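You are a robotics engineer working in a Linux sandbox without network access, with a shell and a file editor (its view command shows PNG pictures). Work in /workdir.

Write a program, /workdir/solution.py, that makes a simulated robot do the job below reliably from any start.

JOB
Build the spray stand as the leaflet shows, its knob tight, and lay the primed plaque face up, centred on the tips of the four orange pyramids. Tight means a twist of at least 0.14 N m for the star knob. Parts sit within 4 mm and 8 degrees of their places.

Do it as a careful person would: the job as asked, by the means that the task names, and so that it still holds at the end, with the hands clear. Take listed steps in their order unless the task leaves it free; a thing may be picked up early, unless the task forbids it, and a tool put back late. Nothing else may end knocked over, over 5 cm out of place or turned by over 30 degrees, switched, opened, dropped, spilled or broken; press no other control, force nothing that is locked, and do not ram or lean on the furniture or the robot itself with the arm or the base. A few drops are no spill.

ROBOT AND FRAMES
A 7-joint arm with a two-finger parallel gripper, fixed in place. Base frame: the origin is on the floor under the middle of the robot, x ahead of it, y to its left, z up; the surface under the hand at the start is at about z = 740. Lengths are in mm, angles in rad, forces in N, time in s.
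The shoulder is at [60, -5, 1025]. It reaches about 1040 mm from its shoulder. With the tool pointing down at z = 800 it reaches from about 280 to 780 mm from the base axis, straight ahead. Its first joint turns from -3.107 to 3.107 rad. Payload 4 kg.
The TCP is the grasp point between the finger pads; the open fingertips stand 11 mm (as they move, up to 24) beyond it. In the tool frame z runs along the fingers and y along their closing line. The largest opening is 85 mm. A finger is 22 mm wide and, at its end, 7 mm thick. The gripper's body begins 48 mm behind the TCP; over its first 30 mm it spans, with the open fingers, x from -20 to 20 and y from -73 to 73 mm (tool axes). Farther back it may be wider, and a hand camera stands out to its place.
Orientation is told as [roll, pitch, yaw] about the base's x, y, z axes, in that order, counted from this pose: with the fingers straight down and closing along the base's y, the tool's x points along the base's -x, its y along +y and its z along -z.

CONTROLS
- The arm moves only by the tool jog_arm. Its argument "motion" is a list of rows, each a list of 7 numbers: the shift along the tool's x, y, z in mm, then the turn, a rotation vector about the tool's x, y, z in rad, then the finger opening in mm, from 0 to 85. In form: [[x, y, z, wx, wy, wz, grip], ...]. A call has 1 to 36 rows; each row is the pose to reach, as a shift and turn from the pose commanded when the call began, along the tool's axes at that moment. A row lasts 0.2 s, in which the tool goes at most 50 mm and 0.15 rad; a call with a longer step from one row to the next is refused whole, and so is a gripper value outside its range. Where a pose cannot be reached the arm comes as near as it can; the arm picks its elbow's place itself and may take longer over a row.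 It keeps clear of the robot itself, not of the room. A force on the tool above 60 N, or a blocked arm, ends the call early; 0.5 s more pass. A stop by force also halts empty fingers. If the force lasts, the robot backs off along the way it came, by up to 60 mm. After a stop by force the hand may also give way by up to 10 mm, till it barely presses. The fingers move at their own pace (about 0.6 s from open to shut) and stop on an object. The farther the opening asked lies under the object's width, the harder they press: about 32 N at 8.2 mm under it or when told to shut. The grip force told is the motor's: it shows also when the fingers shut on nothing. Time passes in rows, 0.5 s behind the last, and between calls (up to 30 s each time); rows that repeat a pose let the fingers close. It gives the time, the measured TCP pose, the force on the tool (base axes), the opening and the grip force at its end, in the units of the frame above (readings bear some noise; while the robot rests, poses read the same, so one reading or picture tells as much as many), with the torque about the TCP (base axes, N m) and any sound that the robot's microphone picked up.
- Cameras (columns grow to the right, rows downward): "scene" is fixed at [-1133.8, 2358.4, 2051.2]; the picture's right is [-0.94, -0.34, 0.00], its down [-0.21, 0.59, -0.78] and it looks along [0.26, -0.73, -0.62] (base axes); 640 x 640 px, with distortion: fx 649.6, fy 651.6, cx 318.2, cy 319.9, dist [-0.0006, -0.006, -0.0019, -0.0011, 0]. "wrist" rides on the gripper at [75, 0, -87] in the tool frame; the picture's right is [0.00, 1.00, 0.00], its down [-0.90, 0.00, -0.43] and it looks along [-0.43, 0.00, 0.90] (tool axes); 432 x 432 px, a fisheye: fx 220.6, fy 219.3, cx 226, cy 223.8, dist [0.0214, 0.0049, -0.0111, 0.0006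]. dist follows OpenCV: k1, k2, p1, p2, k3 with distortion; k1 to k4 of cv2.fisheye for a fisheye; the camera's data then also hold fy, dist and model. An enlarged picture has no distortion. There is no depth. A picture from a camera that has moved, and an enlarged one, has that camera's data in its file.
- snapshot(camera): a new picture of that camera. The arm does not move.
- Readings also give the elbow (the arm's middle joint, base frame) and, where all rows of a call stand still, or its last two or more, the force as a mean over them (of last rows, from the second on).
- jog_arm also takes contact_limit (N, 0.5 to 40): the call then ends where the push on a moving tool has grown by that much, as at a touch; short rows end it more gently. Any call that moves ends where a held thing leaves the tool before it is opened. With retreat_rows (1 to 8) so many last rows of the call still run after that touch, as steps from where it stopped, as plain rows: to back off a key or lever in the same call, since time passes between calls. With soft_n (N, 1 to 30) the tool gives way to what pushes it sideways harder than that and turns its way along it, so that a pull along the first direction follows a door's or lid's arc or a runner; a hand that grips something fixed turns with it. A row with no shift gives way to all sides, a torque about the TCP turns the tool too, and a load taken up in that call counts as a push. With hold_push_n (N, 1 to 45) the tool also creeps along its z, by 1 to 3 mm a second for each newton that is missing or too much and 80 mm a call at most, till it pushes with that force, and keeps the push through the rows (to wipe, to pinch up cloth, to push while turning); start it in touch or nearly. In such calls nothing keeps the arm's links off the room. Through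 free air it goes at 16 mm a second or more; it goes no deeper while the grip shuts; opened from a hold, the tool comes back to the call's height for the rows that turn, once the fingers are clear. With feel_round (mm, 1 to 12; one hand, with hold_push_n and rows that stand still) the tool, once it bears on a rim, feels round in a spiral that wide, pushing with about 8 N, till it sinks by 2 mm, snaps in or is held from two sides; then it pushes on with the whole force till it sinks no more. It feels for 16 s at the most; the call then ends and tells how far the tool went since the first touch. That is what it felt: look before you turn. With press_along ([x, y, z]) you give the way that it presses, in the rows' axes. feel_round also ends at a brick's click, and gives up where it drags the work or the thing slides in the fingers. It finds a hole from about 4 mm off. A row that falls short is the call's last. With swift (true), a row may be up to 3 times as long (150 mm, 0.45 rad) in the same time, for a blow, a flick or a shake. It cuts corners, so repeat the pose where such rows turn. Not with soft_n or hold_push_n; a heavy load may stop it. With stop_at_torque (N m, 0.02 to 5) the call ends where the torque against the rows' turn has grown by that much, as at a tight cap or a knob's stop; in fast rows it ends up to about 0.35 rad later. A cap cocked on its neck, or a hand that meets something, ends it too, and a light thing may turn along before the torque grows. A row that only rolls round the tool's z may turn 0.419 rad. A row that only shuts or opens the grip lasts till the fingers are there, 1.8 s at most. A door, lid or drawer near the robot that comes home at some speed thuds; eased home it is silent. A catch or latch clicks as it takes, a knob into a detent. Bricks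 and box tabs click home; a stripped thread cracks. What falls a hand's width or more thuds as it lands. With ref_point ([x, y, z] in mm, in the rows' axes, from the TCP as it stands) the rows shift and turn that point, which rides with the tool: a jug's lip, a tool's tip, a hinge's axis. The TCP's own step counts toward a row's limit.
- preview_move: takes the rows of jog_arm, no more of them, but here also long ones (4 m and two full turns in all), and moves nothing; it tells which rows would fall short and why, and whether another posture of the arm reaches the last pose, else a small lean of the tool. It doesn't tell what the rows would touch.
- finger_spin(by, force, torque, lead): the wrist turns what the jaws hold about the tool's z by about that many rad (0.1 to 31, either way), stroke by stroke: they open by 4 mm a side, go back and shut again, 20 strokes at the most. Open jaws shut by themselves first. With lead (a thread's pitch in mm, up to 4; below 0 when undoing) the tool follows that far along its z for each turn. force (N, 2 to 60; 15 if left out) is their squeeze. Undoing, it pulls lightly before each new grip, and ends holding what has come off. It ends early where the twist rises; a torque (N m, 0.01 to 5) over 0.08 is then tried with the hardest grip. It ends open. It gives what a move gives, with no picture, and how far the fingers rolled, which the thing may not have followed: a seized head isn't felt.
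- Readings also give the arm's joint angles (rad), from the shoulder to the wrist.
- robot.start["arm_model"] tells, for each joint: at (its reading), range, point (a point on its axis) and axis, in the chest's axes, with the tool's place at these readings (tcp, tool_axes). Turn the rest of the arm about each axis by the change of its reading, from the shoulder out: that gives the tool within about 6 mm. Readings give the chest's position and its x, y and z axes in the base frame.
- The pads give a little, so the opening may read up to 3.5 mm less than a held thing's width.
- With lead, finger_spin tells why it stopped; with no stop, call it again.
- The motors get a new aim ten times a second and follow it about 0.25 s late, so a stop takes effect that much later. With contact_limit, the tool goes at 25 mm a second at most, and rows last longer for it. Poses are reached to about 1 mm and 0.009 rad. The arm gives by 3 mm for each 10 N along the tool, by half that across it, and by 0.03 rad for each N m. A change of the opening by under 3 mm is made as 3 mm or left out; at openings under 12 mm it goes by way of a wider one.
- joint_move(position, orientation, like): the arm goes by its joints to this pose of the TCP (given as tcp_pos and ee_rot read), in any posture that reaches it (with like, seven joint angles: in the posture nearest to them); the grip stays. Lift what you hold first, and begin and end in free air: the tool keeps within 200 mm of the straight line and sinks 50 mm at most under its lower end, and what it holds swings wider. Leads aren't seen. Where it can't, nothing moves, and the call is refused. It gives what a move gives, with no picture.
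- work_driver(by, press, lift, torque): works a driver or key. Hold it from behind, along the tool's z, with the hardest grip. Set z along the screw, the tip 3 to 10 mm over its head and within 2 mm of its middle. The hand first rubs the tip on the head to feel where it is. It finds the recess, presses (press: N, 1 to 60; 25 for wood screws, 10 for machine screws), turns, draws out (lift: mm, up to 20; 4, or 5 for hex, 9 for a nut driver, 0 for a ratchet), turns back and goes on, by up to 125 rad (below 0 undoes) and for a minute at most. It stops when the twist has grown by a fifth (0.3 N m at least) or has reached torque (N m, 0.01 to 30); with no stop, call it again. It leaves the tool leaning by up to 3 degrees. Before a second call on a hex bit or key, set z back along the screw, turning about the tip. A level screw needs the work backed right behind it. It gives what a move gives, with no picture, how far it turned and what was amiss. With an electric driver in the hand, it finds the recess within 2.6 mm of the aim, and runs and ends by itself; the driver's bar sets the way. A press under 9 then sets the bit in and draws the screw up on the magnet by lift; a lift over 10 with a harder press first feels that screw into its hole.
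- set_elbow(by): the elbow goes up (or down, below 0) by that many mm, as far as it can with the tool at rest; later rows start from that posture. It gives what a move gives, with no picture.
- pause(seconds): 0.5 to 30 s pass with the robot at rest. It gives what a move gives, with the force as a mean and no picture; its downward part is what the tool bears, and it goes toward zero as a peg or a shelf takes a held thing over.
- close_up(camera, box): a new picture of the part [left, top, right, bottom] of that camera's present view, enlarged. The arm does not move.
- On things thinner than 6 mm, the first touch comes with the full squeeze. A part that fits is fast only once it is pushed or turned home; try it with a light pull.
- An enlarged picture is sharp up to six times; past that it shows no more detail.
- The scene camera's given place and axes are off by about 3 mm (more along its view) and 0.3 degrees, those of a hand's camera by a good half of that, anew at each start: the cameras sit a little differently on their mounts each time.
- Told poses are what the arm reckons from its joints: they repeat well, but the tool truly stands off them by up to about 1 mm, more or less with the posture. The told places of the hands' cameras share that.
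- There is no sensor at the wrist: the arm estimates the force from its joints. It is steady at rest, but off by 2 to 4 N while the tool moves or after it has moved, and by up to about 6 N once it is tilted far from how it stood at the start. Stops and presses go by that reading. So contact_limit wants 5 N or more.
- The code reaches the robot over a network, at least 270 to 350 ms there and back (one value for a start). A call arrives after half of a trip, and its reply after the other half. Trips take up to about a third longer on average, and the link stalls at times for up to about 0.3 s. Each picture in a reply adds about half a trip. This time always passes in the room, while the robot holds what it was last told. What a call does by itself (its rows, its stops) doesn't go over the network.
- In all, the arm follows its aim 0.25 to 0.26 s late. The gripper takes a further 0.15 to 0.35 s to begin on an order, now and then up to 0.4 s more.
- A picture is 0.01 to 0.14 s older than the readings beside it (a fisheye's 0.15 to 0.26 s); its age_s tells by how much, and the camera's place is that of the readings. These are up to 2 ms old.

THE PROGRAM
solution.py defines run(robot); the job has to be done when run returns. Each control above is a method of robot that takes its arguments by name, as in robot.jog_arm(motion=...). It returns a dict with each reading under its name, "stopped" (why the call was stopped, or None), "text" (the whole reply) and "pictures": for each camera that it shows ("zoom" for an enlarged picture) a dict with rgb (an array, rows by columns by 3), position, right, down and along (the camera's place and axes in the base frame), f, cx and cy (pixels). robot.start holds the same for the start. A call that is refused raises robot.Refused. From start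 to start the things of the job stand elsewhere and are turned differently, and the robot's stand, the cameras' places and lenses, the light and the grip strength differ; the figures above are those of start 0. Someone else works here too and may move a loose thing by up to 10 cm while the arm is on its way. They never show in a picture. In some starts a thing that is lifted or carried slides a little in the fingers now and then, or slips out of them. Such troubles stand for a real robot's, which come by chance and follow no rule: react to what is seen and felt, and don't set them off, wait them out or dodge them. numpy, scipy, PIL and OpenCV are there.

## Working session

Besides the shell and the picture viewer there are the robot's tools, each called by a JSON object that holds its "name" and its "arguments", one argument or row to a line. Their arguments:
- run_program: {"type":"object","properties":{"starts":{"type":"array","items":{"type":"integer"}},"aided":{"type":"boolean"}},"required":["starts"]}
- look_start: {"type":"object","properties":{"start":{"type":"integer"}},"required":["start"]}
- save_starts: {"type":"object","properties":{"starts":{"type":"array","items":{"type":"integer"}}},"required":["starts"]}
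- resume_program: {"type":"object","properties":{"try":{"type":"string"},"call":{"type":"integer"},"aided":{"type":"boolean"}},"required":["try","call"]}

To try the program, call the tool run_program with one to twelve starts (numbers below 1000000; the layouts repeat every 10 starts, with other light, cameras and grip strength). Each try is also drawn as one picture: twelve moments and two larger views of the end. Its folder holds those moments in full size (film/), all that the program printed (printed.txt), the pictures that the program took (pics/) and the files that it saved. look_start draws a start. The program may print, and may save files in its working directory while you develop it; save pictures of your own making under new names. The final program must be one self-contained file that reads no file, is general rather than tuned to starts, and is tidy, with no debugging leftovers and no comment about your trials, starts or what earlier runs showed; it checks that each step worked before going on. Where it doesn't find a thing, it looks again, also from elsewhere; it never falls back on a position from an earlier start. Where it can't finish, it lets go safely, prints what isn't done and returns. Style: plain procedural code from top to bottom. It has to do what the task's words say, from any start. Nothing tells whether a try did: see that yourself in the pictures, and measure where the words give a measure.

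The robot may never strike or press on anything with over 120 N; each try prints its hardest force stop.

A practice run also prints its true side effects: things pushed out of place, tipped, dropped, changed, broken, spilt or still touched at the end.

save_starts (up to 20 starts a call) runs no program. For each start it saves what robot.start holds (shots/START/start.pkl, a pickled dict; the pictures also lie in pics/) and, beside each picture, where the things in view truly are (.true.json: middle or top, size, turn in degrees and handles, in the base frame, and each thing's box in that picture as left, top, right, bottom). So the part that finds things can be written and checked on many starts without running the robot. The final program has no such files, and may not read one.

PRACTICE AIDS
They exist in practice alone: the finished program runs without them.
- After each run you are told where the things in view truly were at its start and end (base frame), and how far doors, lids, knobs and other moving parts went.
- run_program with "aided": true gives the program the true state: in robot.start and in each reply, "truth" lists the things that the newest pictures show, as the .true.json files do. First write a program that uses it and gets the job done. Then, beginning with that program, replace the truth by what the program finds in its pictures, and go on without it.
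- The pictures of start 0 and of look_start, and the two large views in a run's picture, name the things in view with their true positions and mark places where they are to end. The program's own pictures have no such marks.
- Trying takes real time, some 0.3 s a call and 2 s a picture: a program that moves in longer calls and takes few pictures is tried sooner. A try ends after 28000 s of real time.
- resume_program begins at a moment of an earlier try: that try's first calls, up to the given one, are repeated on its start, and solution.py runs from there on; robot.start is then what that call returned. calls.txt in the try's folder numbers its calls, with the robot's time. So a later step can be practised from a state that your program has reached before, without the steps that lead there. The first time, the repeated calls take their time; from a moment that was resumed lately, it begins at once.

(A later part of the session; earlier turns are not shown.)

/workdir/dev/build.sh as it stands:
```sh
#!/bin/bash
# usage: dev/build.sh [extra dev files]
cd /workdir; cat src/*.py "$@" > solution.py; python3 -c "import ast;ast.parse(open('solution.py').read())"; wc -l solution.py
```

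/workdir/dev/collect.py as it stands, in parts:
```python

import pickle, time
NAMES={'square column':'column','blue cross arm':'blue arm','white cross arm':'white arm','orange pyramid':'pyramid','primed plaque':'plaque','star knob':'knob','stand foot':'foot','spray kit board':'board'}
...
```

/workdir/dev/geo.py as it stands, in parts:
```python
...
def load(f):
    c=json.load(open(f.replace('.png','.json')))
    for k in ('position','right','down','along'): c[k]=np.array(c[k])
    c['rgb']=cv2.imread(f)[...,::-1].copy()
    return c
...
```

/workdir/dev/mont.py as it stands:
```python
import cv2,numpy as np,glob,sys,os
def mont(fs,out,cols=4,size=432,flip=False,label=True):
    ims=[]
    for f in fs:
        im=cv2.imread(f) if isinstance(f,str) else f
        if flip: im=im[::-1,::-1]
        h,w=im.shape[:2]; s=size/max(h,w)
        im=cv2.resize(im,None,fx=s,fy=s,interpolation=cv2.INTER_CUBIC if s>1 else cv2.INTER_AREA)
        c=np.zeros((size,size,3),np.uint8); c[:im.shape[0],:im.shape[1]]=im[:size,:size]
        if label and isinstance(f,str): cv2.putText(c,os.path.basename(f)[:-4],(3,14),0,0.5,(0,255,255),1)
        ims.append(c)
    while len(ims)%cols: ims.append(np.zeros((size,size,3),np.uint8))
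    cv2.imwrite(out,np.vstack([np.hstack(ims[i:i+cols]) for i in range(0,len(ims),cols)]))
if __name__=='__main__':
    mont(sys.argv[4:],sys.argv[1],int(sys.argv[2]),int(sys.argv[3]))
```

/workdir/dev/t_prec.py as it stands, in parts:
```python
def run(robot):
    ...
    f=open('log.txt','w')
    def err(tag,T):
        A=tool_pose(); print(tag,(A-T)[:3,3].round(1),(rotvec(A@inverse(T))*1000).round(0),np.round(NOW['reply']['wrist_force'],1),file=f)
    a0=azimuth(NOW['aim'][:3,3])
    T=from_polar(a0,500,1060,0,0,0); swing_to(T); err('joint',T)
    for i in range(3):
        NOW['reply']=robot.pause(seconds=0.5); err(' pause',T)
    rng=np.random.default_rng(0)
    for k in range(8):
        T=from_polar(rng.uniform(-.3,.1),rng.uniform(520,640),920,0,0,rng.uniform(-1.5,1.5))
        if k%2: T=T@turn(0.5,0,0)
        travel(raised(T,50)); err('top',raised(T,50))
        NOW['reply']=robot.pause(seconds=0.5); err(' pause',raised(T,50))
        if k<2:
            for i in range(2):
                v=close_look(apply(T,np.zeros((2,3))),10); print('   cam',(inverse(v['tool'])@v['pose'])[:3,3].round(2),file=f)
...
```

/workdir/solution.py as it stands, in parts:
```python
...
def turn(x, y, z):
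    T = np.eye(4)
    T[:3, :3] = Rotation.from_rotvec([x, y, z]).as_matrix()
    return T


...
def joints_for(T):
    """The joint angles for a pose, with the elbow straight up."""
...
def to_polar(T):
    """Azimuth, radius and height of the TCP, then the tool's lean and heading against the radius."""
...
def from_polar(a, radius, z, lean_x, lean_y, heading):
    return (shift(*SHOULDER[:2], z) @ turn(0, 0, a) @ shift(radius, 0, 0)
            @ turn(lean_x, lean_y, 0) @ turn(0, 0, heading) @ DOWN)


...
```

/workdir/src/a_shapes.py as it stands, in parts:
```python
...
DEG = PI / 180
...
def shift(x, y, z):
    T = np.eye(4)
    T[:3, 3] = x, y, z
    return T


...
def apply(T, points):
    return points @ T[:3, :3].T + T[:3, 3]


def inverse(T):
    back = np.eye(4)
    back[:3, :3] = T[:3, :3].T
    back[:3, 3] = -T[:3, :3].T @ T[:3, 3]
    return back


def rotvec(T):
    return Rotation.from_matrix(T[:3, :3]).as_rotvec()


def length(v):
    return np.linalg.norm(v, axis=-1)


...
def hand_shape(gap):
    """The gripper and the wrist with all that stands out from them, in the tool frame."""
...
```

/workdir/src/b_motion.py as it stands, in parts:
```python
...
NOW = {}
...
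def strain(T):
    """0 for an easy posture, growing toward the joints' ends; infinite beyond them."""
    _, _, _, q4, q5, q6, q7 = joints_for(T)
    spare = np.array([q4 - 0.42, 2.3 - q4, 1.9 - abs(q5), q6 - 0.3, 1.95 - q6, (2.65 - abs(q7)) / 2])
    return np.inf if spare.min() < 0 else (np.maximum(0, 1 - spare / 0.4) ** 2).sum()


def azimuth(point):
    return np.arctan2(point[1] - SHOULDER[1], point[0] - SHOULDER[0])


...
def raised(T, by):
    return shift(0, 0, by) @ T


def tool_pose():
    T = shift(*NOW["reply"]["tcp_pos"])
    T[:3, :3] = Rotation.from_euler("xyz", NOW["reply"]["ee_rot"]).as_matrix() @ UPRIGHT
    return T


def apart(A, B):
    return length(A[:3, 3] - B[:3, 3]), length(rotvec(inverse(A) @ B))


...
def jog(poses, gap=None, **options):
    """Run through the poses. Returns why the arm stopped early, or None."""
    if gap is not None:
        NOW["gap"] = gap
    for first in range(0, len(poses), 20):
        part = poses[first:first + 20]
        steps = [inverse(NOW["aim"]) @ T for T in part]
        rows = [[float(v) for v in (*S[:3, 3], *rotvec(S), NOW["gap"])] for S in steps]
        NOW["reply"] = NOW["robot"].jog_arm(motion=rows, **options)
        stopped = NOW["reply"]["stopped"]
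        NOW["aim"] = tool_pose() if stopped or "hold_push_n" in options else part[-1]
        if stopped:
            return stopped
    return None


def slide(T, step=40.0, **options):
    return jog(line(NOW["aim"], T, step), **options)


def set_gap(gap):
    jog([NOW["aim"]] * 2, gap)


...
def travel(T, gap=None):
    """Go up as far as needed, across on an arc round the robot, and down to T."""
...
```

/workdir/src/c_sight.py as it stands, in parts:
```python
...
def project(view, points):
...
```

```bash
cd /workdir; cat $(ls -d runs/* | tail -1)/log.txt
```

```text
joint [-0.3 -0.3  0.1] [-2. -2. -1.] [-0.1  0.9 -2.6]
 pause [-0.3 -0.2  0. ] [-2.  0. -1.] [-0.1  0.9 -2.6]
 pause [-0.3 -0.2  0. ] [-2.  0. -1.] [-0.1  0.9 -2.6]
 pause [-0.3 -0.2  0. ] [-2. -2. -1.] [-0.1  0.9 -2.6]
top [ 0.2  0.9 -0.2] [2. 2. 2.] [-0.7  0.6  0.4]
 pause [0.2 0.9 0. ] [2. 2. 3.] [-0.8  0.6  0.4]
   cam [ 74.83  -0.13 -88.05]
   cam [ 74.83  -0.13 -88.05]
  30 [-0.   0.6 -0.5] [2. 3. 3.] [-0.1 -0.8 -2. ]
  15 [0.5 0.7 0.8] [2. 2. 3.] [ 0.   1.1 -1.3]
  5 [-0.1 -0.5 -0.3] [ 2.  2. -5.] [-0.3  1.4 -0.6]
  0 [ 0.1 -0.5 -0.1] [ -6. -10.   4.] [ 0.7  1.3 -0.4]
top [-47.2  32.2  -5.3] [-160.   20. -265.] [ 0.5  0.2 -0.9]
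 pause [-47.2  32.4  -5.7] [-161.   21. -266.] [ 0.4  0.2 -1. ]
   cam [ 75.57  -0.7  -87.76]
   cam [ 75.62  -0.81 -87.82]
  30 [-48.1  29.7  -6.1] [-161.   22. -266.] [0.7 0.2 0.6]
  15 [-42.5  23.    7.6] [-130.   16. -220.] [0.7 0.7 0.8]
  5 [-42.2  20.8  17.3] [-118.    9. -212.] [-0.1  1.1  1.2]
  0 [-42.3  17.5  21.5] [-116.   -3. -194.] [ 0.2 -0.1 -1.6]
top [  3.8  59.5 -80.9] [-302.  276. -435.] [ 0.9 -1.4 -1.4]
 pause [  3.9  59.3 -81. ] [-302.  276. -435.] [ 0.8 -1.5 -1.4]
  30 [ -3.1  54.7 -79.1] [-303.  281. -434.] [-1.4 -0.6 -0.7]
  15 [ 0.5 20.  13.2] [ 0. -2.  0.] [ 1.3  0.9 -2.4]
  5 [-14.4  -2.3   9.2] [ 0. -4.  0.] [ 1.1  1.2 -0.7]
  0 [ -5.4 -10.5  -3. ] [-2.  5.  0.] [-0.1  1.5 -0.1]
top [  32.7   44.  -110.4] [-300.  282. -436.] [-0.8  0.4 -3.1]
 pause [  32.8   43.9 -110.3] [-300.  282. -436.] [-0.8  0.5 -3.2]
  30 [  25.6   38.8 -109.2] [-300.  282. -436.] [-0.1  2.1 -1.4]
  15 [20.  38.8 11. ] [ 0. -1.  2.] [ 0.9 -0.9 -2.7]
  5 [-18.1   9.3  18.9] [ 0. -3.  2.] [0.5 2.4 0. ]
  0 [-13.9 -12.8   1.1] [ 0. -1. -7.] [ 1.2  2.4 -1. ]
top [ 35.8  88.5 -84.6] [-301.  284. -435.] [-0.2 -0.5 -0.4]
 pause [ 35.9  88.6 -84.4] [-300.  282. -435.] [-0.2 -0.4 -0.4]
  30 [ 29.5  83.5 -82.2] [-303.  283. -434.] [-0.6  0.3  0.3]
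  15 [-5.  40.8 28.9] [-0. -3.  3.] [ 0.9  2.  -1.8]
  5 [-28.6  -5.7  16.3] [-1. -3. -0.] [-0.1  1.4 -1. ]
  0 [ -7.6 -19.4  -6.2] [-2. -2. -0.] [-0.4  0.7  0.5]
top [-35.4  72.8 -44.4] [-301.  277. -433.] [-1.7  1.7 -0.5]
 pause [-35.4  72.8 -44.2] [-301.  277. -433.] [-1.8  1.7 -0.5]
  30 [-42.1  68.4 -43.2] [-300.  276. -433.] [ 1.3  0.2 -0.3]
  15 [-21.1  -2.6  13.3] [-3.  2. -1.] [ 0.1  1.5 -0.2]
  5 [ -9.4 -15.9  -3.4] [-1.  2. -5.] [-0.2  1.   0.6]
  0 [ 4.1 -5.9 -7.1] [-1.  1.  6.] [-0.6  0.1 -0.7]
top [-14.3  88.5 -48.6] [-302.  281. -437.] [ 0.1 -0.9 -0.8]
 pause [-14.3  88.4 -48.5] [-302.  281. -436.] [ 0.  -1.  -0.8]
  30 [-20.9  83.7 -47. ] [-302.  283. -437.] [-0.4 -0.5 -1. ]
  15 [-23.8   9.6  21.7] [-2. -5.  6.] [ 1.   3.2 -4.2]
  5 [-16.9 -17.7   0.9] [-2. -3. -3.] [ 0.2  2.6 -0.4]
  0 [  2.6 -10.5  -8.4] [ 4.  5. -5.] [ 0.5  1.7 -1.9]
top [-34.6  85.7 -37.2] [-305.  278. -439.] [-0.2  0.2 -1.3]
 pause [-34.6  85.7 -37.2] [-305.  278. -439.] [-0.1  0.2 -1.2]
  30 [-41.3  81.3 -35.2] [-303.  278. -440.] [ 1.   2.4 -0.7]
  15 [-28.3  -3.4  17.8] [ 3. -1.  2.] [ 1.3  0.4 -0.3]
  5 [-12.3 -19.1  -5. ] [3. 3. 2.] [ 0.2  0.1 -0.4]
  0 [ 5.7 -8.3 -8.9] [-6.  1.  4.] [1.3 1.1 0.2]
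```

```bash
cd /workdir; cat runs/013_start1/calls.txt | sed -n 12,26p | cut -c1-400; python3 - <<'E'
exec(open('/workdir/solution.py').read())
rng=np.random.default_rng(0)
for k in range(4):
    T=from_polar(rng.uniform(-.3,.1),rng.uniform(520,640),920,0,0,rng.uniform(-1.5,1.5))
    if k%2: T=T@turn(0.5,0,0)
    print(to_polar(T).round(2), np.abs(from_polar(*to_polar(T))-T).max(), joints_for(T).round(2))
E
```

```text
12 25.5 s jog_arm
13 30.4 s jog_arm
14 32.7 s jog_arm
15 34.1 s pause
16 34.4 s close_up
17 35.0 s close_up
18 36.7 s jog_arm
19 37.9 s jog_arm
20 39.0 s jog_arm
21 40.0 s jog_arm
22 45.4 s jog_arm
23 46.5 s jog_arm
24 47.9 s pause
25 49.4 s jog_arm
26 52.1 s jog_arm
[-5.0000e-02  5.5237e+02  9.2000e+02 -0.0000e+00  0.0000e+00 -1.3800e+00] 2.4492935982947054e-16 [-0.05  0.68  0.    1.3   0.    1.17 -1.38]
[-2.9000e-01  6.1759e+02  9.2000e+02  1.6000e-01  4.7000e-01  1.2400e+00] 2.220446049250313e-16 [-0.36  1.35  0.    0.   -0.17  2.26  1.23]
[-6.0000e-02  6.0754e+02  9.2000e+02 -0.0000e+00 -0.0000e+00  1.3000e-01] 7.105427357601002e-15 [-0.06  0.81  0.    1.04  0.    1.3   0.13]
[ 7.000e-02  6.179e+02  9.200e+02  4.000e-02 -5.000e-01 -1.490e+00] 1.1368683772161603e-13 [ 0.05  0.55  0.    1.67 -0.12  0.42 -1.37]
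```

```bash
cd /workdir; cat > dev/lib.py <<'E'
import sys,glob,pickle,time,os
sys.path.insert(0,'/workdir/dev')
from mont import mont
for f in sorted(glob.glob('/workdir/src/*.py')): exec(compile(open(f).read(),f,'exec'))
np.set_printoptions(precision=2,suppress=True,linewidth=170)
E
python3 - <<'E'
exec(open('/workdir/dev/lib.py').read())
for r in ('012_start10','012_start18'):
    d=pickle.load(open(f'runs/{r}/data.pkl','rb'))
    vs=d['fingers']+d['survey']+[v for c in d['close'] for v in c['views']]
    M=np.array([rotvec(inverse(v['tool'])@v['pose']) for v in vs]); print(r,M.mean(0).round(4).tolist(),M.std(0).round(4).tolist())
    Rm=turn(*M.mean(0))
    A=[];b=[]
    for v in vs:
        R=(v['pose']@inverse(Rm))[:3,:3]
        A.append(np.hstack([R,np.eye(3)])); b.append(v['pose'][:3,3]-v['tool'][:3,3])
    A=np.array(A); b=np.array(b)
    res=b-A[:,:,:3]@[75,0,-88]
    for v,x in list(zip(vs,res))[::2]: print('  ',to_polar(v['tool']),x)
    x=np.linalg.lstsq(A.reshape(-1,6),b.ravel(),rcond=1e-2)[0]; print(x,(A@x-b).std(0))
E
```

```text
012_start10 [-0.3485, -0.3488, 1.5427] [0.0008, 0.0009, 0.0006]
   [   0.64  499.96 1059.7     0.      0.      0.  ] [ 0.29  0.94 -0.04]
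   [  -1.66  499.72 1068.6     0.01   -0.05    0.01] [ 0.34  0.92 -0.15]
   [  -0.44  499.39 1070.6     0.     -0.05   -0.  ] [0.42 1.48 0.32]
   [   0.78  500.42 1069.7    -0.     -0.05    0.  ] [0.32 0.83 0.01]
   [  0.41 582.65 929.2   -0.    -0.01   0.12] [-0.18  0.71 -0.07]
   [  0.23 536.28 927.3    0.    -0.     0.13] [-0.03  0.93  0.65]
   [  0.1  428.62 865.2    0.    -0.     0.12] [ 0.22  0.75 -0.13]
   [ -0.04 626.27 866.2   -0.    -0.     0.93] [0.32 1.18 0.03]
   [ -0.11 483.85 890.4   -0.    -0.01   0.81] [ 0.14  0.74 -0.38]
   [ -0.39 347.34 841.     0.    -0.01   1.78] [ 0.61  0.98 -0.03]
   [ -0.23 663.07 866.5   -0.    -0.    -0.08] [0.47 0.93 0.47]
   [ -0.63 633.89 924.     0.    -0.01   0.1 ] [0.24 0.97 0.17]
   [ -0.8  521.89 873.     0.    -0.     0.09] [ 0.29  1.03 -0.14]
   [ -0.94 493.92 838.9    0.01  -0.     0.09] [0.36 0.9  0.31]
[ 74.49   0.23 -43.68   0.14   1.29  44.46] [0.6  0.62 0.24]
012_start18 [-0.3496, -0.3488, 1.542] [0.0008, 0.0007, 0.0005]
   [  -1.58  499.92 1060.6     0.      0.     -0.  ] [-0.75  0.15 -0.18]
   [  -1.66  499.98 1069.      0.     -0.06    0.01] [-0.84 -0.15  0.17]
   [  -0.44  499.8  1068.3    -0.     -0.05   -0.  ] [-0.68  0.15  0.07]
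   [   0.79  499.36 1066.6     0.     -0.05    0.  ] [-0.47 -0.01  0.25]
   [ -0.62 584.93 910.1   -0.    -0.     0.11] [-0.61 -0.03  0.09]
   [ -0.79 573.39 909.3   -0.    -0.     0.12] [-0.64  0.08 -0.01]
   [ -0.92 599.94 863.9   -0.    -0.     0.09] [-0.7  -0.16  0.1 ]
   [ -0.75 481.13 863.8   -0.    -0.    -0.11] [-0.69 -0.31 -0.11]
   [ -1.17 677.64 885.5    0.02  -0.25   0.09] [-0.52 -0.43  0.37]
   [ -0.97 589.69 906.1   -0.    -0.    -0.1 ] [-0.44 -0.03 -0.15]
   [ -1.49 529.58 864.1   -0.    -0.     0.1 ] [-0.57 -0.08  0.35]
   [ -1.34 729.84 917.3   -0.02  -0.25  -0.09] [-0.61  0.15 -0.03]
   [ -1.73 568.95 856.8   -0.    -0.     0.09] [-1.05  0.04 -0.07]
   [ -1.54 654.36 853.3   -0.    -0.    -0.07] [-1.04 -0.1   0.1 ]
[ 75.13   0.06 -87.41  -0.72   0.04   0.67] [0.17 0.16 0.17]
```

```bash
cd /workdir; python3 - <<'E'
s=open('src/b_motion.py').read()
s=s.replace('''        stopped = NOW["reply"]["stopped"]
''','''        stopped = NOW["reply"]["stopped"]
        if not stopped and "hold_push_n" not in options and (np.array(apart(tool_pose(), part[-1])) > (8, 0.05)).any():
            stopped = "it fell short"
''')
open('src/b_motion.py','w').write(s)
s=open('dev/collect.py').read()
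s=s.replace("import pickle, time","""import pickle, time, builtins
LOG=open('log.txt','w')
def print(*a): builtins.print(*a,file=LOG,flush=True)""")
s+='''    def err(tag,T):
        A=tool_pose(); print('PREC',tag,*(A-T)[:3,3].round(1),*(rotvec(A@inverse(T))*1000).round(0))
    set_gap(85)
    for k in range(6):
        while True:
            T=from_polar(azimuth(foot['pose'][:3,3])+rng.uniform(-.1,.1),rng.uniform(520,640),920,0,0,rng.uniform(-1.5,1.5))
            if k%2: T=T@turn(0.5,0,0)
            if strain(T)+strain(raised(T,50))<2: break
        travel(raised(T,50)); err('top',raised(T,50))
        for h in (30,12,0):
            target=raised(T,h); A=tool_pose()
            goal=shift(*(target-A)[:3,3])@NOW['aim'] if (k%3==1 and h==12) or (k%3==2 and h<30) else raised(NOW['aim'],{30:-20,12:-18,0:-12}[h])
            slide(goal,step=10); err('%d_%d'%(k%3,h),target)
'''
open('dev/collect.py','w').write(s)
E
dev/build.sh dev/collect.py
```

```text
667 solution.py
```

{"name": "run_program", "arguments": {
  "starts": [20,21,22,23,24,25,26,27,28,29],
  "aided": true
}}

```text
start 20: the program ran to its end; ended at 151 s after 82 calls; force stops 0; side effects: none; picture: runs/014_start20/film.png
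truly, at the start (base frame, mm): square column middle [512.0, -385.0, 780.0], turned 33.0 degrees; blue cross arm middle [627.0, 205.0, 765.0], turned 0.0 degrees; white cross arm middle [627.0, 320.0, 771.0], turned 0.0 degrees; orange pyramid middle [552.0, 108.0, 778.0], turned 120.0 degrees; orange pyramid middle [448.0, -72.0, 767.0], turned 117.0 degrees; orange pyramid middle [766.0, -223.0, 778.0], turned -58.0 degrees; orange pyramid middle [690.0, 74.0, 778.0], turned 121.0 degrees; primed plaque middle [672.0, -360.0, 784.0], turned -90.0 degrees; star knob middle [431.0, -427.0, 749.0], turned 26.0 degrees; stand foot middle [627.0, -50.0, 807.0], turned -90.0 degrees; spray kit board middle [627.0, -50.0, 757.0], turned -90.0 degrees
truly, at the end (base frame, mm): square column middle [512.0, -385.0, 780.0], turned 33.0 degrees; blue cross arm middle [627.0, 205.0, 765.0], turned 0.0 degrees; white cross arm middle [627.0, 320.0, 771.0], turned 0.0 degrees; orange pyramid middle [552.0, 108.0, 778.0], turned 120.0 degrees; orange pyramid middle [448.0, -72.0, 767.0], turned 117.0 degrees; orange pyramid middle [766.0, -223.0, 778.0], turned -58.0 degrees; orange pyramid middle [690.0, 74.0, 778.0], turned 121.0 degrees; primed plaque middle [672.0, -360.0, 784.0], turned -90.0 degrees; star knob middle [431.0, -427.0, 749.0], turned 26.0 degrees; stand foot middle [627.0, -50.0, 807.0], turned -90.0 degrees; spray kit board middle [627.0, -50.0, 757.0], turned -90.0 degrees; spray stand leaflet middle [926.0, -59.0, 873.0], turned -91.0 degrees

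start 21: the program ran to its end; ended at 143 s after 81 calls; force stops 0; side effects: none; picture: runs/014_start21/film.png
truly, at the start (base frame, mm): square column middle [416.0, -354.0, 765.0], turned -171.0 degrees; blue cross arm middle [627.0, 205.0, 765.0], turned 0.0 degrees; white cross arm middle [627.0, 320.0, 771.0], turned 0.0 degrees; orange pyramid middle [552.0, 108.0, 778.0], turned 120.0 degrees; orange pyramid middle [512.0, -47.0, 778.0], turned -174.0 degrees; orange pyramid middle [709.0, -222.0, 778.0], turned 15.0 degrees; orange pyramid middle [747.0, -64.0, 778.0], turned -157.0 degrees; primed plaque middle [672.0, -360.0, 784.0], turned -90.0 degrees; star knob middle [436.0, -277.0, 749.0], turned 95.0 degrees; stand foot middle [627.0, -50.0, 807.0], turned -90.0 degrees; spray kit board middle [627.0, -50.0, 757.0], turned -90.0 degrees; spray stand leaflet middle [928.0, -61.0, 873.0], turned -89.0 degrees
truly, at the end (base frame, mm): square column middle [416.0, -354.0, 765.0], turned -171.0 degrees; blue cross arm middle [627.0, 205.0, 765.0], turned 0.0 degrees; white cross arm middle [627.0, 320.0, 771.0], turned 0.0 degrees; orange pyramid middle [552.0, 108.0, 778.0], turned 120.0 degrees; orange pyramid middle [512.0, -47.0, 778.0], turned -174.0 degrees; orange pyramid middle [709.0, -222.0, 778.0], turned 15.0 degrees; orange pyramid middle [747.0, -64.0, 778.0], turned -157.0 degrees; primed plaque middle [672.0, -360.0, 784.0], turned -90.0 degrees; star knob middle [436.0, -277.0, 749.0], turned 95.0 degrees; stand foot middle [627.0, -50.0, 807.0], turned -90.0 degrees; spray kit board middle [627.0, -50.0, 757.0], turned -90.0 degrees; spray stand leaflet middle [928.0, -61.0, 873.0], turned -89.0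 degrees

start 22: the program ran to its end; ended at 152 s after 81 calls; force stops 0; side effects: none; picture: runs/014_start22/film.png
truly, at the start (base frame, mm): square column middle [472.0, -624.0, 757.0], turned 9.0 degrees; blue cross arm middle [627.0, 105.0, 765.0], turned 0.0 degrees; white cross arm middle [627.0, 220.0, 771.0], turned 0.0 degrees; orange pyramid middle [552.0, 8.0, 778.0], turned 120.0 degrees; orange pyramid middle [408.0, -301.0, 763.0], turned 175.0 degrees; orange pyramid middle [773.0, -232.0, 776.0], turned 127.0 degrees; orange pyramid middle [757.0, -42.0, 778.0], turned -161.0 degrees; primed plaque middle [672.0, -460.0, 784.0], turned -90.0 degrees; star knob middle [424.0, -417.0, 749.0], turned -27.0 degrees; stand foot middle [627.0, -150.0, 807.0], turned -90.0 degrees
truly, at the end (base frame, mm): square column middle [472.0, -624.0, 757.0], turned 9.0 degrees; blue cross arm middle [627.0, 105.0, 765.0], turned 0.0 degrees; white cross arm middle [627.0, 220.0, 771.0], turned 0.0 degrees; orange pyramid middle [552.0, 8.0, 778.0], turned 120.0 degrees; orange pyramid middle [408.0, -301.0, 763.0], turned 175.0 degrees; orange pyramid middle [773.0, -232.0, 776.0], turned 127.0 degrees; orange pyramid middle [757.0, -42.0, 778.0], turned -161.0 degrees; primed plaque middle [672.0, -460.0, 784.0], turned -90.0 degrees; star knob middle [424.0, -417.0, 749.0], turned -27.0 degrees; stand foot middle [627.0, -150.0, 807.0], turned -90.0 degrees; spray kit board middle [627.0, -150.0, 757.0], turned -90.0 degrees; spray stand leaflet middle [924.0, -157.0, 873.0], turned -89.0 degrees

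start 23: the program ran to its end; ended at 149 s after 81 calls; force stops 0; side effects: none; picture: runs/014_start23/film.png
truly, at the start (base frame, mm): square column middle [490.0, -262.0, 780.0], turned -36.0 degrees; blue cross arm middle [627.0, 205.0, 765.0], turned 0.0 degrees; white cross arm middle [627.0, 320.0, 771.0], turned 0.0 degrees; orange pyramid middle [552.0, 108.0, 778.0], turned 120.0 degrees; orange pyramid middle [497.0, 16.0, 778.0], turned -2.0 degrees; orange pyramid middle [659.0, -198.0, 778.0], turned -103.0 degrees; orange pyramid middle [697.0, 83.0, 778.0], turned -39.0 degrees; primed plaque middle [672.0, -360.0, 784.0], turned -90.0 degrees; star knob middle [452.0, -334.0, 752.0], turned 70.0 degrees
truly, at the end (base frame, mm): square column middle [490.0, -262.0, 780.0], turned -36.0 degrees; blue cross arm middle [627.0, 205.0, 765.0], turned 0.0 degrees; white cross arm middle [627.0, 320.0, 771.0], turned 0.0 degrees; orange pyramid middle [552.0, 108.0, 778.0], turned 120.0 degrees; orange pyramid middle [497.0, 16.0, 778.0], turned -2.0 degrees; orange pyramid middle [659.0, -198.0, 778.0], turned -103.0 degrees; orange pyramid middle [697.0, 83.0, 778.0], turned -39.0 degrees; primed plaque middle [672.0, -360.0, 784.0], turned -90.0 degrees; star knob middle [452.0, -334.0, 752.0], turned 70.0 degrees; stand foot middle [627.0, -50.0, 807.0], turned -90.0 degrees; spray kit board middle [627.0, -50.0, 757.0], turned -90.0 degrees; spray stand leaflet middle [915.0, -58.0, 873.0], turned -90.0 degrees; brown carton back wall middle [507.0, 35.0, 612.0], turned to 178.0 degrees (shut 90.0, open 0.0); award kit board middle [637.0, -50.0, 527.0], turned -90.0 degrees; packing board middle [507.0, -265.0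, 607.0], turned -90.0 degrees; brown carton right bottom flap middle [417.0, 0.0, 605.0], turned to -0.0 degrees (shut 90.0, open 0.0)
truly, parts that move: brown carton left wall turns from 90 (shut) to 0 (open) degrees: 2 at the start, 2 to 2 on the way, 2 at the end; brown carton left bottom flap turns from 90 (shut) to 0 (open) degrees: 0 at the start, 0 to 0 on the way, 0 at the end; brown carton front bottom flap turns from 90 (shut) to 0 (open) degrees: 0 at the start, 0 to 0 on the way, 0 at the end; brown carton back wall turns from 90 (shut) to 0 (open) degrees: 178 at the start, 178 to 178 on the way, 178 at the end; brown carton back bottom flap turns from 90 (shut) to 0 (open) degrees: 0 at the start, 0 to 0 on the way, 0 at the end; brown carton right bottom flap turns from 90 (shut) to 0 (open) degrees: -0 at the start, -0 to -0 on the way, -0 at the end

start 24: the program ran to its end; ended at 150 s after 83 calls; force stops 0; side effects: none; picture: runs/014_start24/film.png
truly, at the start (base frame, mm): square column middle [505.0, -440.0, 780.0], turned -54.0 degrees; blue cross arm middle [627.0, 55.0, 765.0], turned 0.0 degrees; white cross arm middle [627.0, 170.0, 771.0], turned 0.0 degrees; orange pyramid middle [552.0, -42.0, 778.0], turned 120.0 degrees; orange pyramid middle [457.0, -223.0, 774.0], turned 66.0 degrees; orange pyramid middle [663.0, -330.0, 778.0], turned -108.0 degrees; orange pyramid middle [734.0, -54.0, 778.0], turned -121.0 degrees; primed plaque middle [672.0, -510.0, 784.0], turned -90.0 degrees; star knob middle [457.0, -521.0, 757.0], turned 109.0 degrees
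truly, at the end (base frame, mm): square column middle [505.0, -440.0, 780.0], turned -54.0 degrees; blue cross arm middle [627.0, 55.0, 765.0], turned 0.0 degrees; white cross arm middle [627.0, 170.0, 771.0], turned 0.0 degrees; orange pyramid middle [552.0, -42.0, 778.0], turned 120.0 degrees; orange pyramid middle [457.0, -223.0, 774.0], turned 66.0 degrees; orange pyramid middle [663.0, -330.0, 778.0], turned -108.0 degrees; orange pyramid middle [734.0, -54.0, 778.0], turned -121.0 degrees; primed plaque middle [672.0, -510.0, 784.0], turned -90.0 degrees; star knob middle [457.0, -521.0, 757.0], turned 109.0 degrees; stand foot middle [627.0, -200.0, 807.0], turned -90.0 degrees; spray kit board middle [627.0, -200.0, 757.0], turned -90.0 degrees; spray stand leaflet middle [915.0, -181.0, 873.0], turned -88.0 degrees

start 25: the program ran to its end; ended at 148 s after 82 calls; force stops 0; side effects: none; picture: runs/014_start25/film.png
truly, at the start (base frame, mm): square column middle [424.0, -335.0, 757.0], turned 110.0 degrees; blue cross arm middle [627.0, 255.0, 765.0], turned 0.0 degrees; white cross arm middle [627.0, 370.0, 771.0], turned 0.0 degrees; orange pyramid middle [552.0, 158.0, 778.0], turned 120.0 degrees; orange pyramid middle [504.0, 25.0, 778.0], turned -104.0 degrees; orange pyramid middle [752.0, -157.0, 778.0], turned 21.0 degrees; orange pyramid middle [762.0, -27.0, 778.0], turned -90.0 degrees; primed plaque middle [672.0, -310.0, 784.0], turned -90.0 degrees; star knob middle [523.0, -435.0, 753.0], turned -9.0 degrees; stand foot middle [627.0, 0.0, 807.0], turned -90.0 degrees; spray kit board middle [627.0, 0.0, 757.0], turned -90.0 degrees; packing board middle [507.0, -215.0, 607.0], turned -90.0 degrees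; spray stand leaflet middle [918.0, -24.0, 873.0], turned -91.0 degrees
truly, at the end (base frame, mm): square column middle [424.0, -335.0, 757.0], turned 110.0 degrees; blue cross arm middle [627.0, 255.0, 765.0], turned 0.0 degrees; white cross arm middle [627.0, 370.0, 771.0], turned 0.0 degrees; orange pyramid middle [552.0, 158.0, 778.0], turned 120.0 degrees; orange pyramid middle [504.0, 25.0, 778.0], turned -104.0 degrees; orange pyramid middle [752.0, -157.0, 778.0], turned 21.0 degrees; orange pyramid middle [762.0, -27.0, 778.0], turned -90.0 degrees; primed plaque middle [672.0, -310.0, 784.0], turned -90.0 degrees; star knob middle [523.0, -435.0, 753.0], turned -9.0 degrees; stand foot middle [627.0, 0.0, 807.0], turned -90.0 degrees; spray kit board middle [627.0, 0.0, 757.0], turned -90.0 degrees; spray stand leaflet middle [918.0, -24.0, 873.0], turned -91.0 degrees; packing board middle [507.0, -215.0, 607.0], turned -90.0 degrees; brown carton right bottom flap middle [417.0, 50.0, 605.0], turned to -0.0 degrees (shut 90.0, open 0.0); brown carton back bottom flap middle [413.0, 85.0, 612.0], turned to 0.0 degrees (shut 90.0, open 0.0); award kit board middle [637.0, 0.0, 527.0], turned -90.0 degrees
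truly, parts that move: brown carton left wall turns from 90 (shut) to 0 (open) degrees: 2 at the start, 2 to 2 on the way, 2 at the end; brown carton left bottom flap turns from 90 (shut) to 0 (open) degrees: 0 at the start, 0 to 0 on the way, 0 at the end; brown carton front bottom flap turns from 90 (shut) to 0 (open) degrees: 0 at the start, 0 to 0 on the way, 0 at the end; brown carton back bottom flap turns from 90 (shut) to 0 (open) degrees: 0 at the start, 0 to 0 on the way, 0 at the end; brown carton right bottom flap turns from 90 (shut) to 0 (open) degrees: -0 at the start, -0 to -0 on the way, -0 at the end

start 26: the program ran to its end; ended at 149 s after 81 calls; force stops 0; side effects: none; picture: runs/014_start26/film.png
truly, at the start (base frame, mm): square column middle [438.0, -304.0, 765.0], turned -166.0 degrees; blue cross arm middle [627.0, 205.0, 765.0], turned 0.0 degrees; white cross arm middle [627.0, 320.0, 771.0], turned 0.0 degrees; orange pyramid middle [552.0, 108.0, 778.0], turned 120.0 degrees; orange pyramid middle [410.0, -105.0, 763.0], turned 141.0 degrees; orange pyramid middle [771.0, -84.0, 778.0], turned -81.0 degrees; orange pyramid middle [689.0, 70.0, 778.0], turned -75.0 degrees; primed plaque middle [672.0, -360.0, 784.0], turned -90.0 degrees; star knob middle [453.0, -436.0, 753.0], turned 88.0 degrees; stand foot middle [627.0, -50.0, 807.0], turned -90.0 degrees; spray kit board middle [627.0, -50.0, 757.0], turned -90.0 degrees
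truly, at the end (base frame, mm): square column middle [438.0, -304.0, 765.0], turned -166.0 degrees; blue cross arm middle [627.0, 205.0, 765.0], turned 0.0 degrees; white cross arm middle [627.0, 320.0, 771.0], turned 0.0 degrees; orange pyramid middle [552.0, 108.0, 778.0], turned 120.0 degrees; orange pyramid middle [410.0, -105.0, 763.0], turned 141.0 degrees; orange pyramid middle [771.0, -84.0, 778.0], turned -81.0 degrees; orange pyramid middle [689.0, 70.0, 778.0], turned -75.0 degrees; primed plaque middle [672.0, -360.0, 784.0], turned -90.0 degrees; star knob middle [453.0, -436.0, 753.0], turned 88.0 degrees; stand foot middle [627.0, -50.0, 807.0], turned -90.0 degrees; spray kit board middle [627.0, -50.0, 757.0], turned -90.0 degrees; spray stand leaflet middle [922.0, -50.0, 873.0], turned -90.0 degrees

start 27: the program ran to its end; ended at 152 s after 84 calls; force stops 0; side effects: none; picture: runs/014_start27/film.png
truly, at the start (base frame, mm): square column middle [410.0, -478.0, 757.0], turned -119.0 degrees; blue cross arm middle [627.0, 105.0, 765.0], turned 0.0 degrees; white cross arm middle [627.0, 220.0, 771.0], turned 0.0 degrees; orange pyramid middle [552.0, 8.0, 778.0], turned 120.0 degrees; orange pyramid middle [509.0, -108.0, 778.0], turned 15.0 degrees; orange pyramid middle [743.0, -277.0, 778.0], turned -167.0 degrees; orange pyramid middle [596.0, -269.0, 778.0], turned -148.0 degrees; primed plaque middle [672.0, -460.0, 784.0], turned -90.0 degrees; star knob middle [449.0, -373.0, 749.0], turned -50.0 degrees; stand foot middle [627.0, -150.0, 807.0], turned -90.0 degrees; spray kit board middle [627.0, -150.0, 757.0], turned -90.0 degrees
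truly, at the end (base frame, mm): square column middle [410.0, -478.0, 757.0], turned -119.0 degrees; blue cross arm middle [627.0, 105.0, 765.0], turned 0.0 degrees; white cross arm middle [627.0, 220.0, 771.0], turned 0.0 degrees; orange pyramid middle [552.0, 8.0, 778.0], turned 120.0 degrees; orange pyramid middle [509.0, -108.0, 778.0], turned 15.0 degrees; orange pyramid middle [743.0, -277.0, 778.0], turned -167.0 degrees; orange pyramid middle [596.0, -269.0, 778.0], turned -148.0 degrees; primed plaque middle [672.0, -460.0, 784.0], turned -90.0 degrees; star knob middle [449.0, -373.0, 749.0], turned -50.0 degrees; stand foot middle [627.0, -150.0, 807.0], turned -90.0 degrees; spray kit board middle [627.0, -150.0, 757.0], turned -90.0 degrees; spray stand leaflet middle [932.0, -163.0, 873.0], turned -91.0 degrees

start 28: the program ran to its end; ended at 137 s after 80 calls; force stops 0; side effects: none; picture: runs/014_start28/film.png
truly, at the start (base frame, mm): square column middle [27.0, -643.0, 765.0], turned -111.0 degrees; blue cross arm middle [553.0, -405.0, 765.0], turned -45.0 degrees; white cross arm middle [634.0, -323.0, 771.0], turned -45.0 degrees; orange pyramid middle [431.0, -420.0, 778.0], turned 75.0 degrees; orange pyramid middle [161.0, -596.0, 778.0], turned 89.0 degrees; orange pyramid middle [435.0, -695.0, 778.0], turned -136.0 degrees; orange pyramid middle [507.0, -497.0, 778.0], turned 146.0 degrees; primed plaque middle [185.0, -836.0, 784.0], turned -135.0 degrees; star knob middle [17.0, -724.0, 764.0], turned -159.0 degrees
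truly, at the end (base frame, mm): square column middle [27.0, -643.0, 765.0], turned -111.0 degrees; blue cross arm middle [553.0, -405.0, 765.0], turned -45.0 degrees; white cross arm middle [634.0, -323.0, 771.0], turned -45.0 degrees; orange pyramid middle [431.0, -420.0, 778.0], turned 75.0 degrees; orange pyramid middle [161.0, -596.0, 778.0], turned 89.0 degrees; orange pyramid middle [435.0, -695.0, 778.0], turned -136.0 degrees; orange pyramid middle [507.0, -497.0, 778.0], turned 146.0 degrees; primed plaque middle [185.0, -836.0, 784.0], turned -135.0 degrees; stand foot middle [373.0, -585.0, 807.0], turned -135.0 degrees; spray kit board middle [373.0, -585.0, 757.0], turned -135.0 degrees; spray stand leaflet middle [539.0, -826.0, 873.0], turned -136.0 degrees; brown carton back bottom flap middle [282.0, -373.0, 612.0], turned to 0.0 degrees (shut 90.0, open 0.0); packing board middle [136.0, -652.0, 607.0], turned -135.0 degrees; award kit board middle [380.0, -592.0, 527.0], turned -135.0 degrees; brown carton front bottom flap middle [402.0, -253.0, 602.0], turned to 0.0 degrees (shut 90.0, open 0.0)
truly, parts that move: brown carton left bottom flap turns from 90 (shut) to 0 (open) degrees: 0 at the start, 0 to 0 on the way, 0 at the end; brown carton front bottom flap turns from 90 (shut) to 0 (open) degrees: 0 at the start, 0 to 0 on the way, 0 at the end; brown carton back bottom flap turns from 90 (shut) to 0 (open) degrees: 0 at the start, 0 to 0 on the way, 0 at the end

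start 29: the program ran to its end; ended at 139 s after 80 calls; force stops 0; side effects: none; picture: runs/014_start29/film.png
truly, at the start (base frame, mm): square column middle [152.0, -520.0, 765.0], turned -80.0 degrees; blue cross arm middle [624.0, -334.0, 765.0], turned -45.0 degrees; white cross arm middle [705.0, -252.0, 771.0], turned -45.0 degrees; orange pyramid middle [502.0, -349.0, 778.0], turned 75.0 degrees; orange pyramid middle [341.0, -353.0, 767.0], turned 77.0 degrees; orange pyramid middle [458.0, -673.0, 778.0], turned -135.0 degrees; orange pyramid middle [572.0, -459.0, 778.0], turned 24.0 degrees; primed plaque middle [256.0, -765.0, 784.0], turned -135.0 degrees; star knob middle [149.0, -715.0, 764.0], turned -7.0 degrees; stand foot middle [443.0, -514.0, 807.0], turned -135.0 degrees; spray kit board middle [443.0, -514.0, 757.0], turned -135.0 degrees
truly, at the end (base frame, mm): square column middle [152.0, -520.0, 765.0], turned -80.0 degrees; blue cross arm middle [624.0, -334.0, 765.0], turned -45.0 degrees; white cross arm middle [705.0, -252.0, 771.0], turned -45.0 degrees; orange pyramid middle [502.0, -349.0, 778.0], turned 75.0 degrees; orange pyramid middle [341.0, -353.0, 767.0], turned 77.0 degrees; orange pyramid middle [458.0, -673.0, 778.0], turned -135.0 degrees; orange pyramid middle [572.0, -459.0, 778.0], turned 24.0 degrees; primed plaque middle [256.0, -765.0, 784.0], turned -135.0 degrees; star knob middle [149.0, -715.0, 764.0], turned -7.0 degrees; stand foot middle [443.0, -514.0, 807.0], turned -135.0 degrees; spray kit board middle [443.0, -514.0, 757.0], turned -135.0 degrees; spray stand leaflet middle [569.0, -787.0, 873.0], turned -136.0 degrees
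```

```bash
cd /workdir; cat runs/014*/log.txt | grep PREC | python3 -c "
import sys,numpy as np,collections
d=collections.defaultdict(list)
for l in sys.stdin:
    p=l.split(); d[p[1]].append(list(map(float,p[2:])))
np.set_printoptions(precision=2,suppress=True)
for k,v in sorted(d.items()): v=np.array(v); print(k,len(v),'rms',np.sqrt((v**2).mean(0)),'maxxy',np.hypot(v[:,0],v[:,1]).max().round(2))
"; grep -h "^jog" runs/014*/log.txt | grep -v None | head
python3 - <<'E'
exec(open('/workdir/dev/lib.py').read())
ims=[]
for r in (20,22,25,28):
    d=pickle.load(open(f'runs/014_start{r}/data.pkl','rb'))
    ims+=[v['rgb'][...,::-1].copy() for v in d['survey']]
mont(ims,'pics/a.png',5,360)
E
```

```text
0_0 20 rms [0.62 0.31 0.82 3.34 3.13 2.95] maxxy 1.46
0_12 20 rms [0.66 0.42 0.9  3.26 3.27 2.95] maxxy 1.51
0_30 20 rms [0.7  0.41 0.79 3.34 3.08 2.98] maxxy 1.4
1_0 20 rms [0.47 0.47 0.42 2.77 2.95 2.5 ] maxxy 1.28
1_12 20 rms [0.46 0.44 0.39 2.77 2.91 2.96] maxxy 1.14
1_30 20 rms [0.68 0.43 0.9  2.71 3.28 2.91] maxxy 1.75
2_0 20 rms [0.38 0.43 0.45 3.26 3.43 2.81] maxxy 1.17
2_12 20 rms [0.36 0.46 0.33 3.44 3.8  2.95] maxxy 0.91
2_30 20 rms [0.57 0.37 0.9  3.22 3.52 2.86] maxxy 1.36
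top 60 rms [0.59 0.5  0.75 3.26 3.4  2.86] maxxy 1.62
```

View /workdir/pics/a.png

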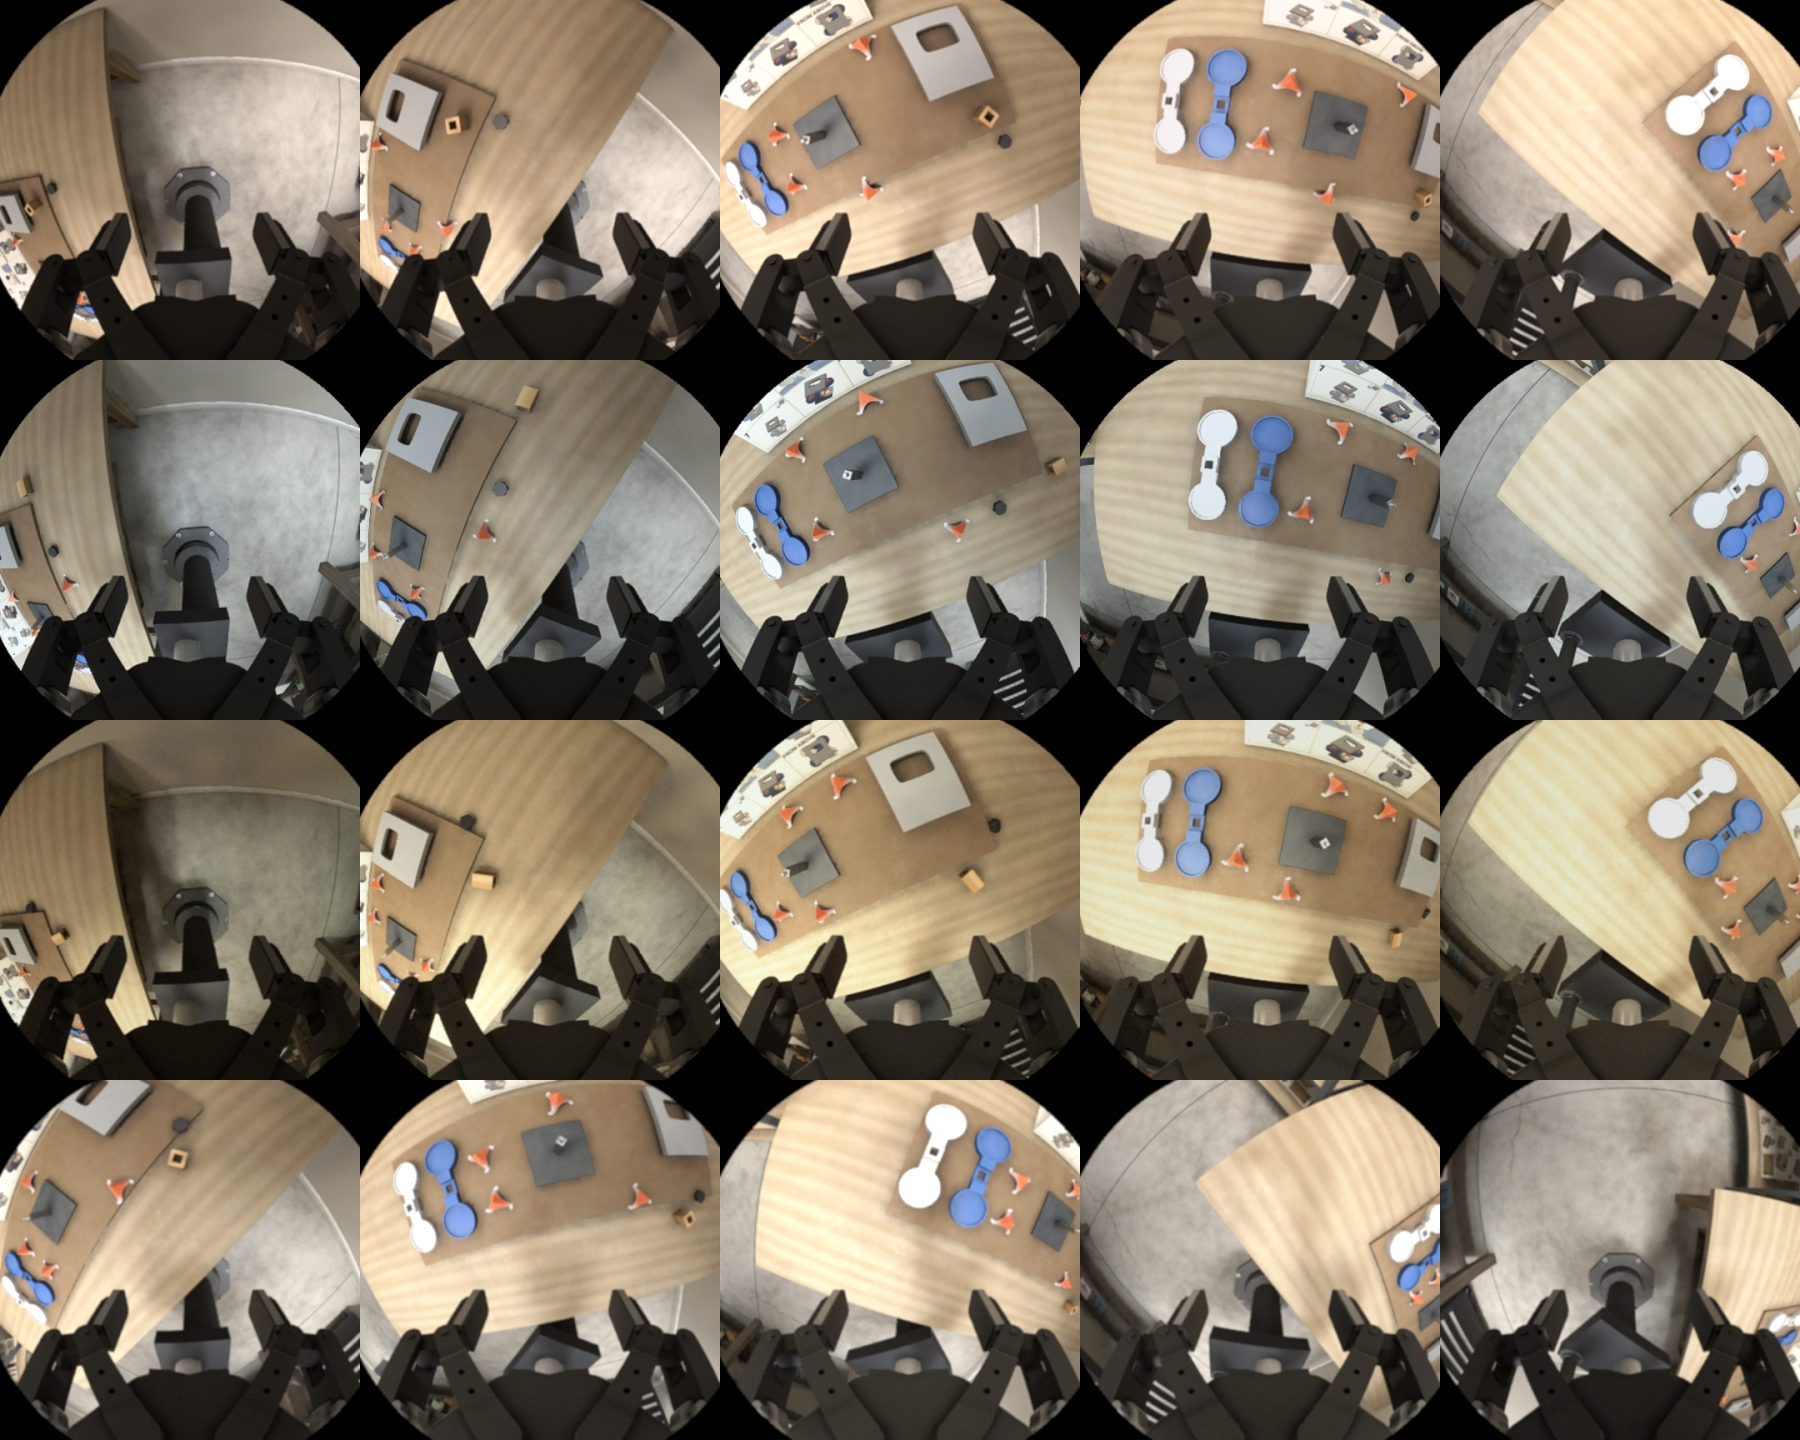

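```bash
cd /workdir; cat >> dev/lib.py <<'E'
NAMES={'square column':'column','blue cross arm':'blue arm','white cross arm':'white arm','orange pyramid':'pyramid','primed plaque':'plaque','star knob':'knob','stand foot':'foot','spray kit board':'board'}
def dataset():
    for f in sorted(glob.glob('/workdir/runs/01[24]_start*/data.pkl')):
        d=pickle.load(open(f,'rb')); d['name']=f.split('/')[-2]
        allv=d['fingers']+d['survey']+[v for c in d['close'] for v in c['views']]
        tr={}
        for v in allv:
            v['hand']=[(hand_shape(v['gap']),v['tool'])]
            for t in v['truth'] or []:
                if t['name'] in NAMES and not any(k[0]==t['name'] and length(np.array(k[1])-t['centre'])<5 for k in tr): tr[(t['name'],tuple(t['centre']))]=t
        d['truth']=[dict(t,kind=NAMES[t['name']]) for t in tr.values()]
        yield d
E
python3 - <<'E'
exec(open('/workdir/dev/lib.py').read())
import collections
R=collections.defaultdict(list)
def feat(c): l=np.log(c+4.); return np.array([l.mean(),l[0]-l[2],l[0]-2*l[1]+l[2]])
for d in dataset():
    foot=[t for t in d['truth'] if t['kind']=='foot'][0]; F=shift(*foot['centre'][:2],755)@turn(0,0,foot['yaw']*DEG)
    line_=[]
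    for v in d['survey']:
        im=cv2.blur(v['rgb'].astype(np.float32),(3,3))
        def at(P):
            u=project(v,np.array(P,float)); 
            if length(u-216)>150 or u[1]>250: return None
            return feat(im[int(u[1]),int(u[0])])
        g=feat(np.median(v['rgb'][380:420,180:260].reshape(-1,3),0))
        b=[at(p) for p in apply(F,np.array([[x,y,0.] for x in range(-400,401,50) for y in (-140,-100,0,100,140)]))]; b=[x for x in b if x is not None]
        if len(b)<15: continue
        b=np.median(b,0); R['board'].append(b); R['gripper'].append(g-b)
        for p in apply(F,np.array([[x,-230,-15.] for x in range(-400,401,100)])):
            x=at(p)
            if x is not None: R['table'].append(x-b)
        for t in d['truth']:
            T=shift(*t['centre'][:2],t['foot_top_z'][1])@turn(0,0,t['yaw']*DEG)
            off={'column':[12,0,0] if not t['tilt'] else [0,0,0],'blue arm':[80,0,-5],'white arm':[80,0,-17],'pyramid':[-5,0,-12],'plaque':[0,-40,0],'knob':[0,0,-3*bool(t['tilt'])],'foot':[45,-45,-95]}.get(t['kind'])
            if off is None: continue
            x=at(apply(T,np.array(off,float)))
            if x is not None: R[t['kind']].append(x-b)
for k,v in R.items(): v=np.array(v); print(k.ljust(10),len(v),'min',v.min(0),'med',np.median(v,0),'max',v.max(0))
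E
```

```text
board      36 min [ 4.69  0.24 -0.12] med [ 4.97  0.4  -0.05] max [ 5.16  0.52 -0.02]
gripper    36 min [-1.88 -0.23 -0.04] med [-1.23 -0.17  0.  ] max [-1.04 -0.05  0.05]
table      148 min [-0.28 -0.25 -0.08] med [ 0.26 -0.1  -0.03] max [ 0.6   0.09 -0.  ]
column     12 min [-0.74 -0.01 -0.07] med [ 0.14  0.06 -0.05] max [ 0.37  0.21 -0.03]
pyramid    63 min [-0.29  0.11  0.09] med [0.   0.55 0.25] max [0.23 0.79 0.34]
plaque     5 min [ 0.15 -0.38  0.03] med [ 0.22 -0.36  0.04] max [ 0.29 -0.35  0.04]
knob       11 min [-1.19 -0.41  0.04] med [-0.73 -0.37  0.06] max [-0.12 -0.24  0.07]
foot       24 min [-0.41 -0.43  0.03] med [-0.23 -0.38  0.04] max [ 0.05 -0.33  0.06]
blue arm   8 min [-0.17 -0.93  0.14] med [ 0.17 -0.88  0.15] max [ 0.21 -0.85  0.19]
white arm  3 min [ 0.57 -0.4   0.03] med [ 0.6  -0.33  0.04] max [ 0.7  -0.33  0.04]
```

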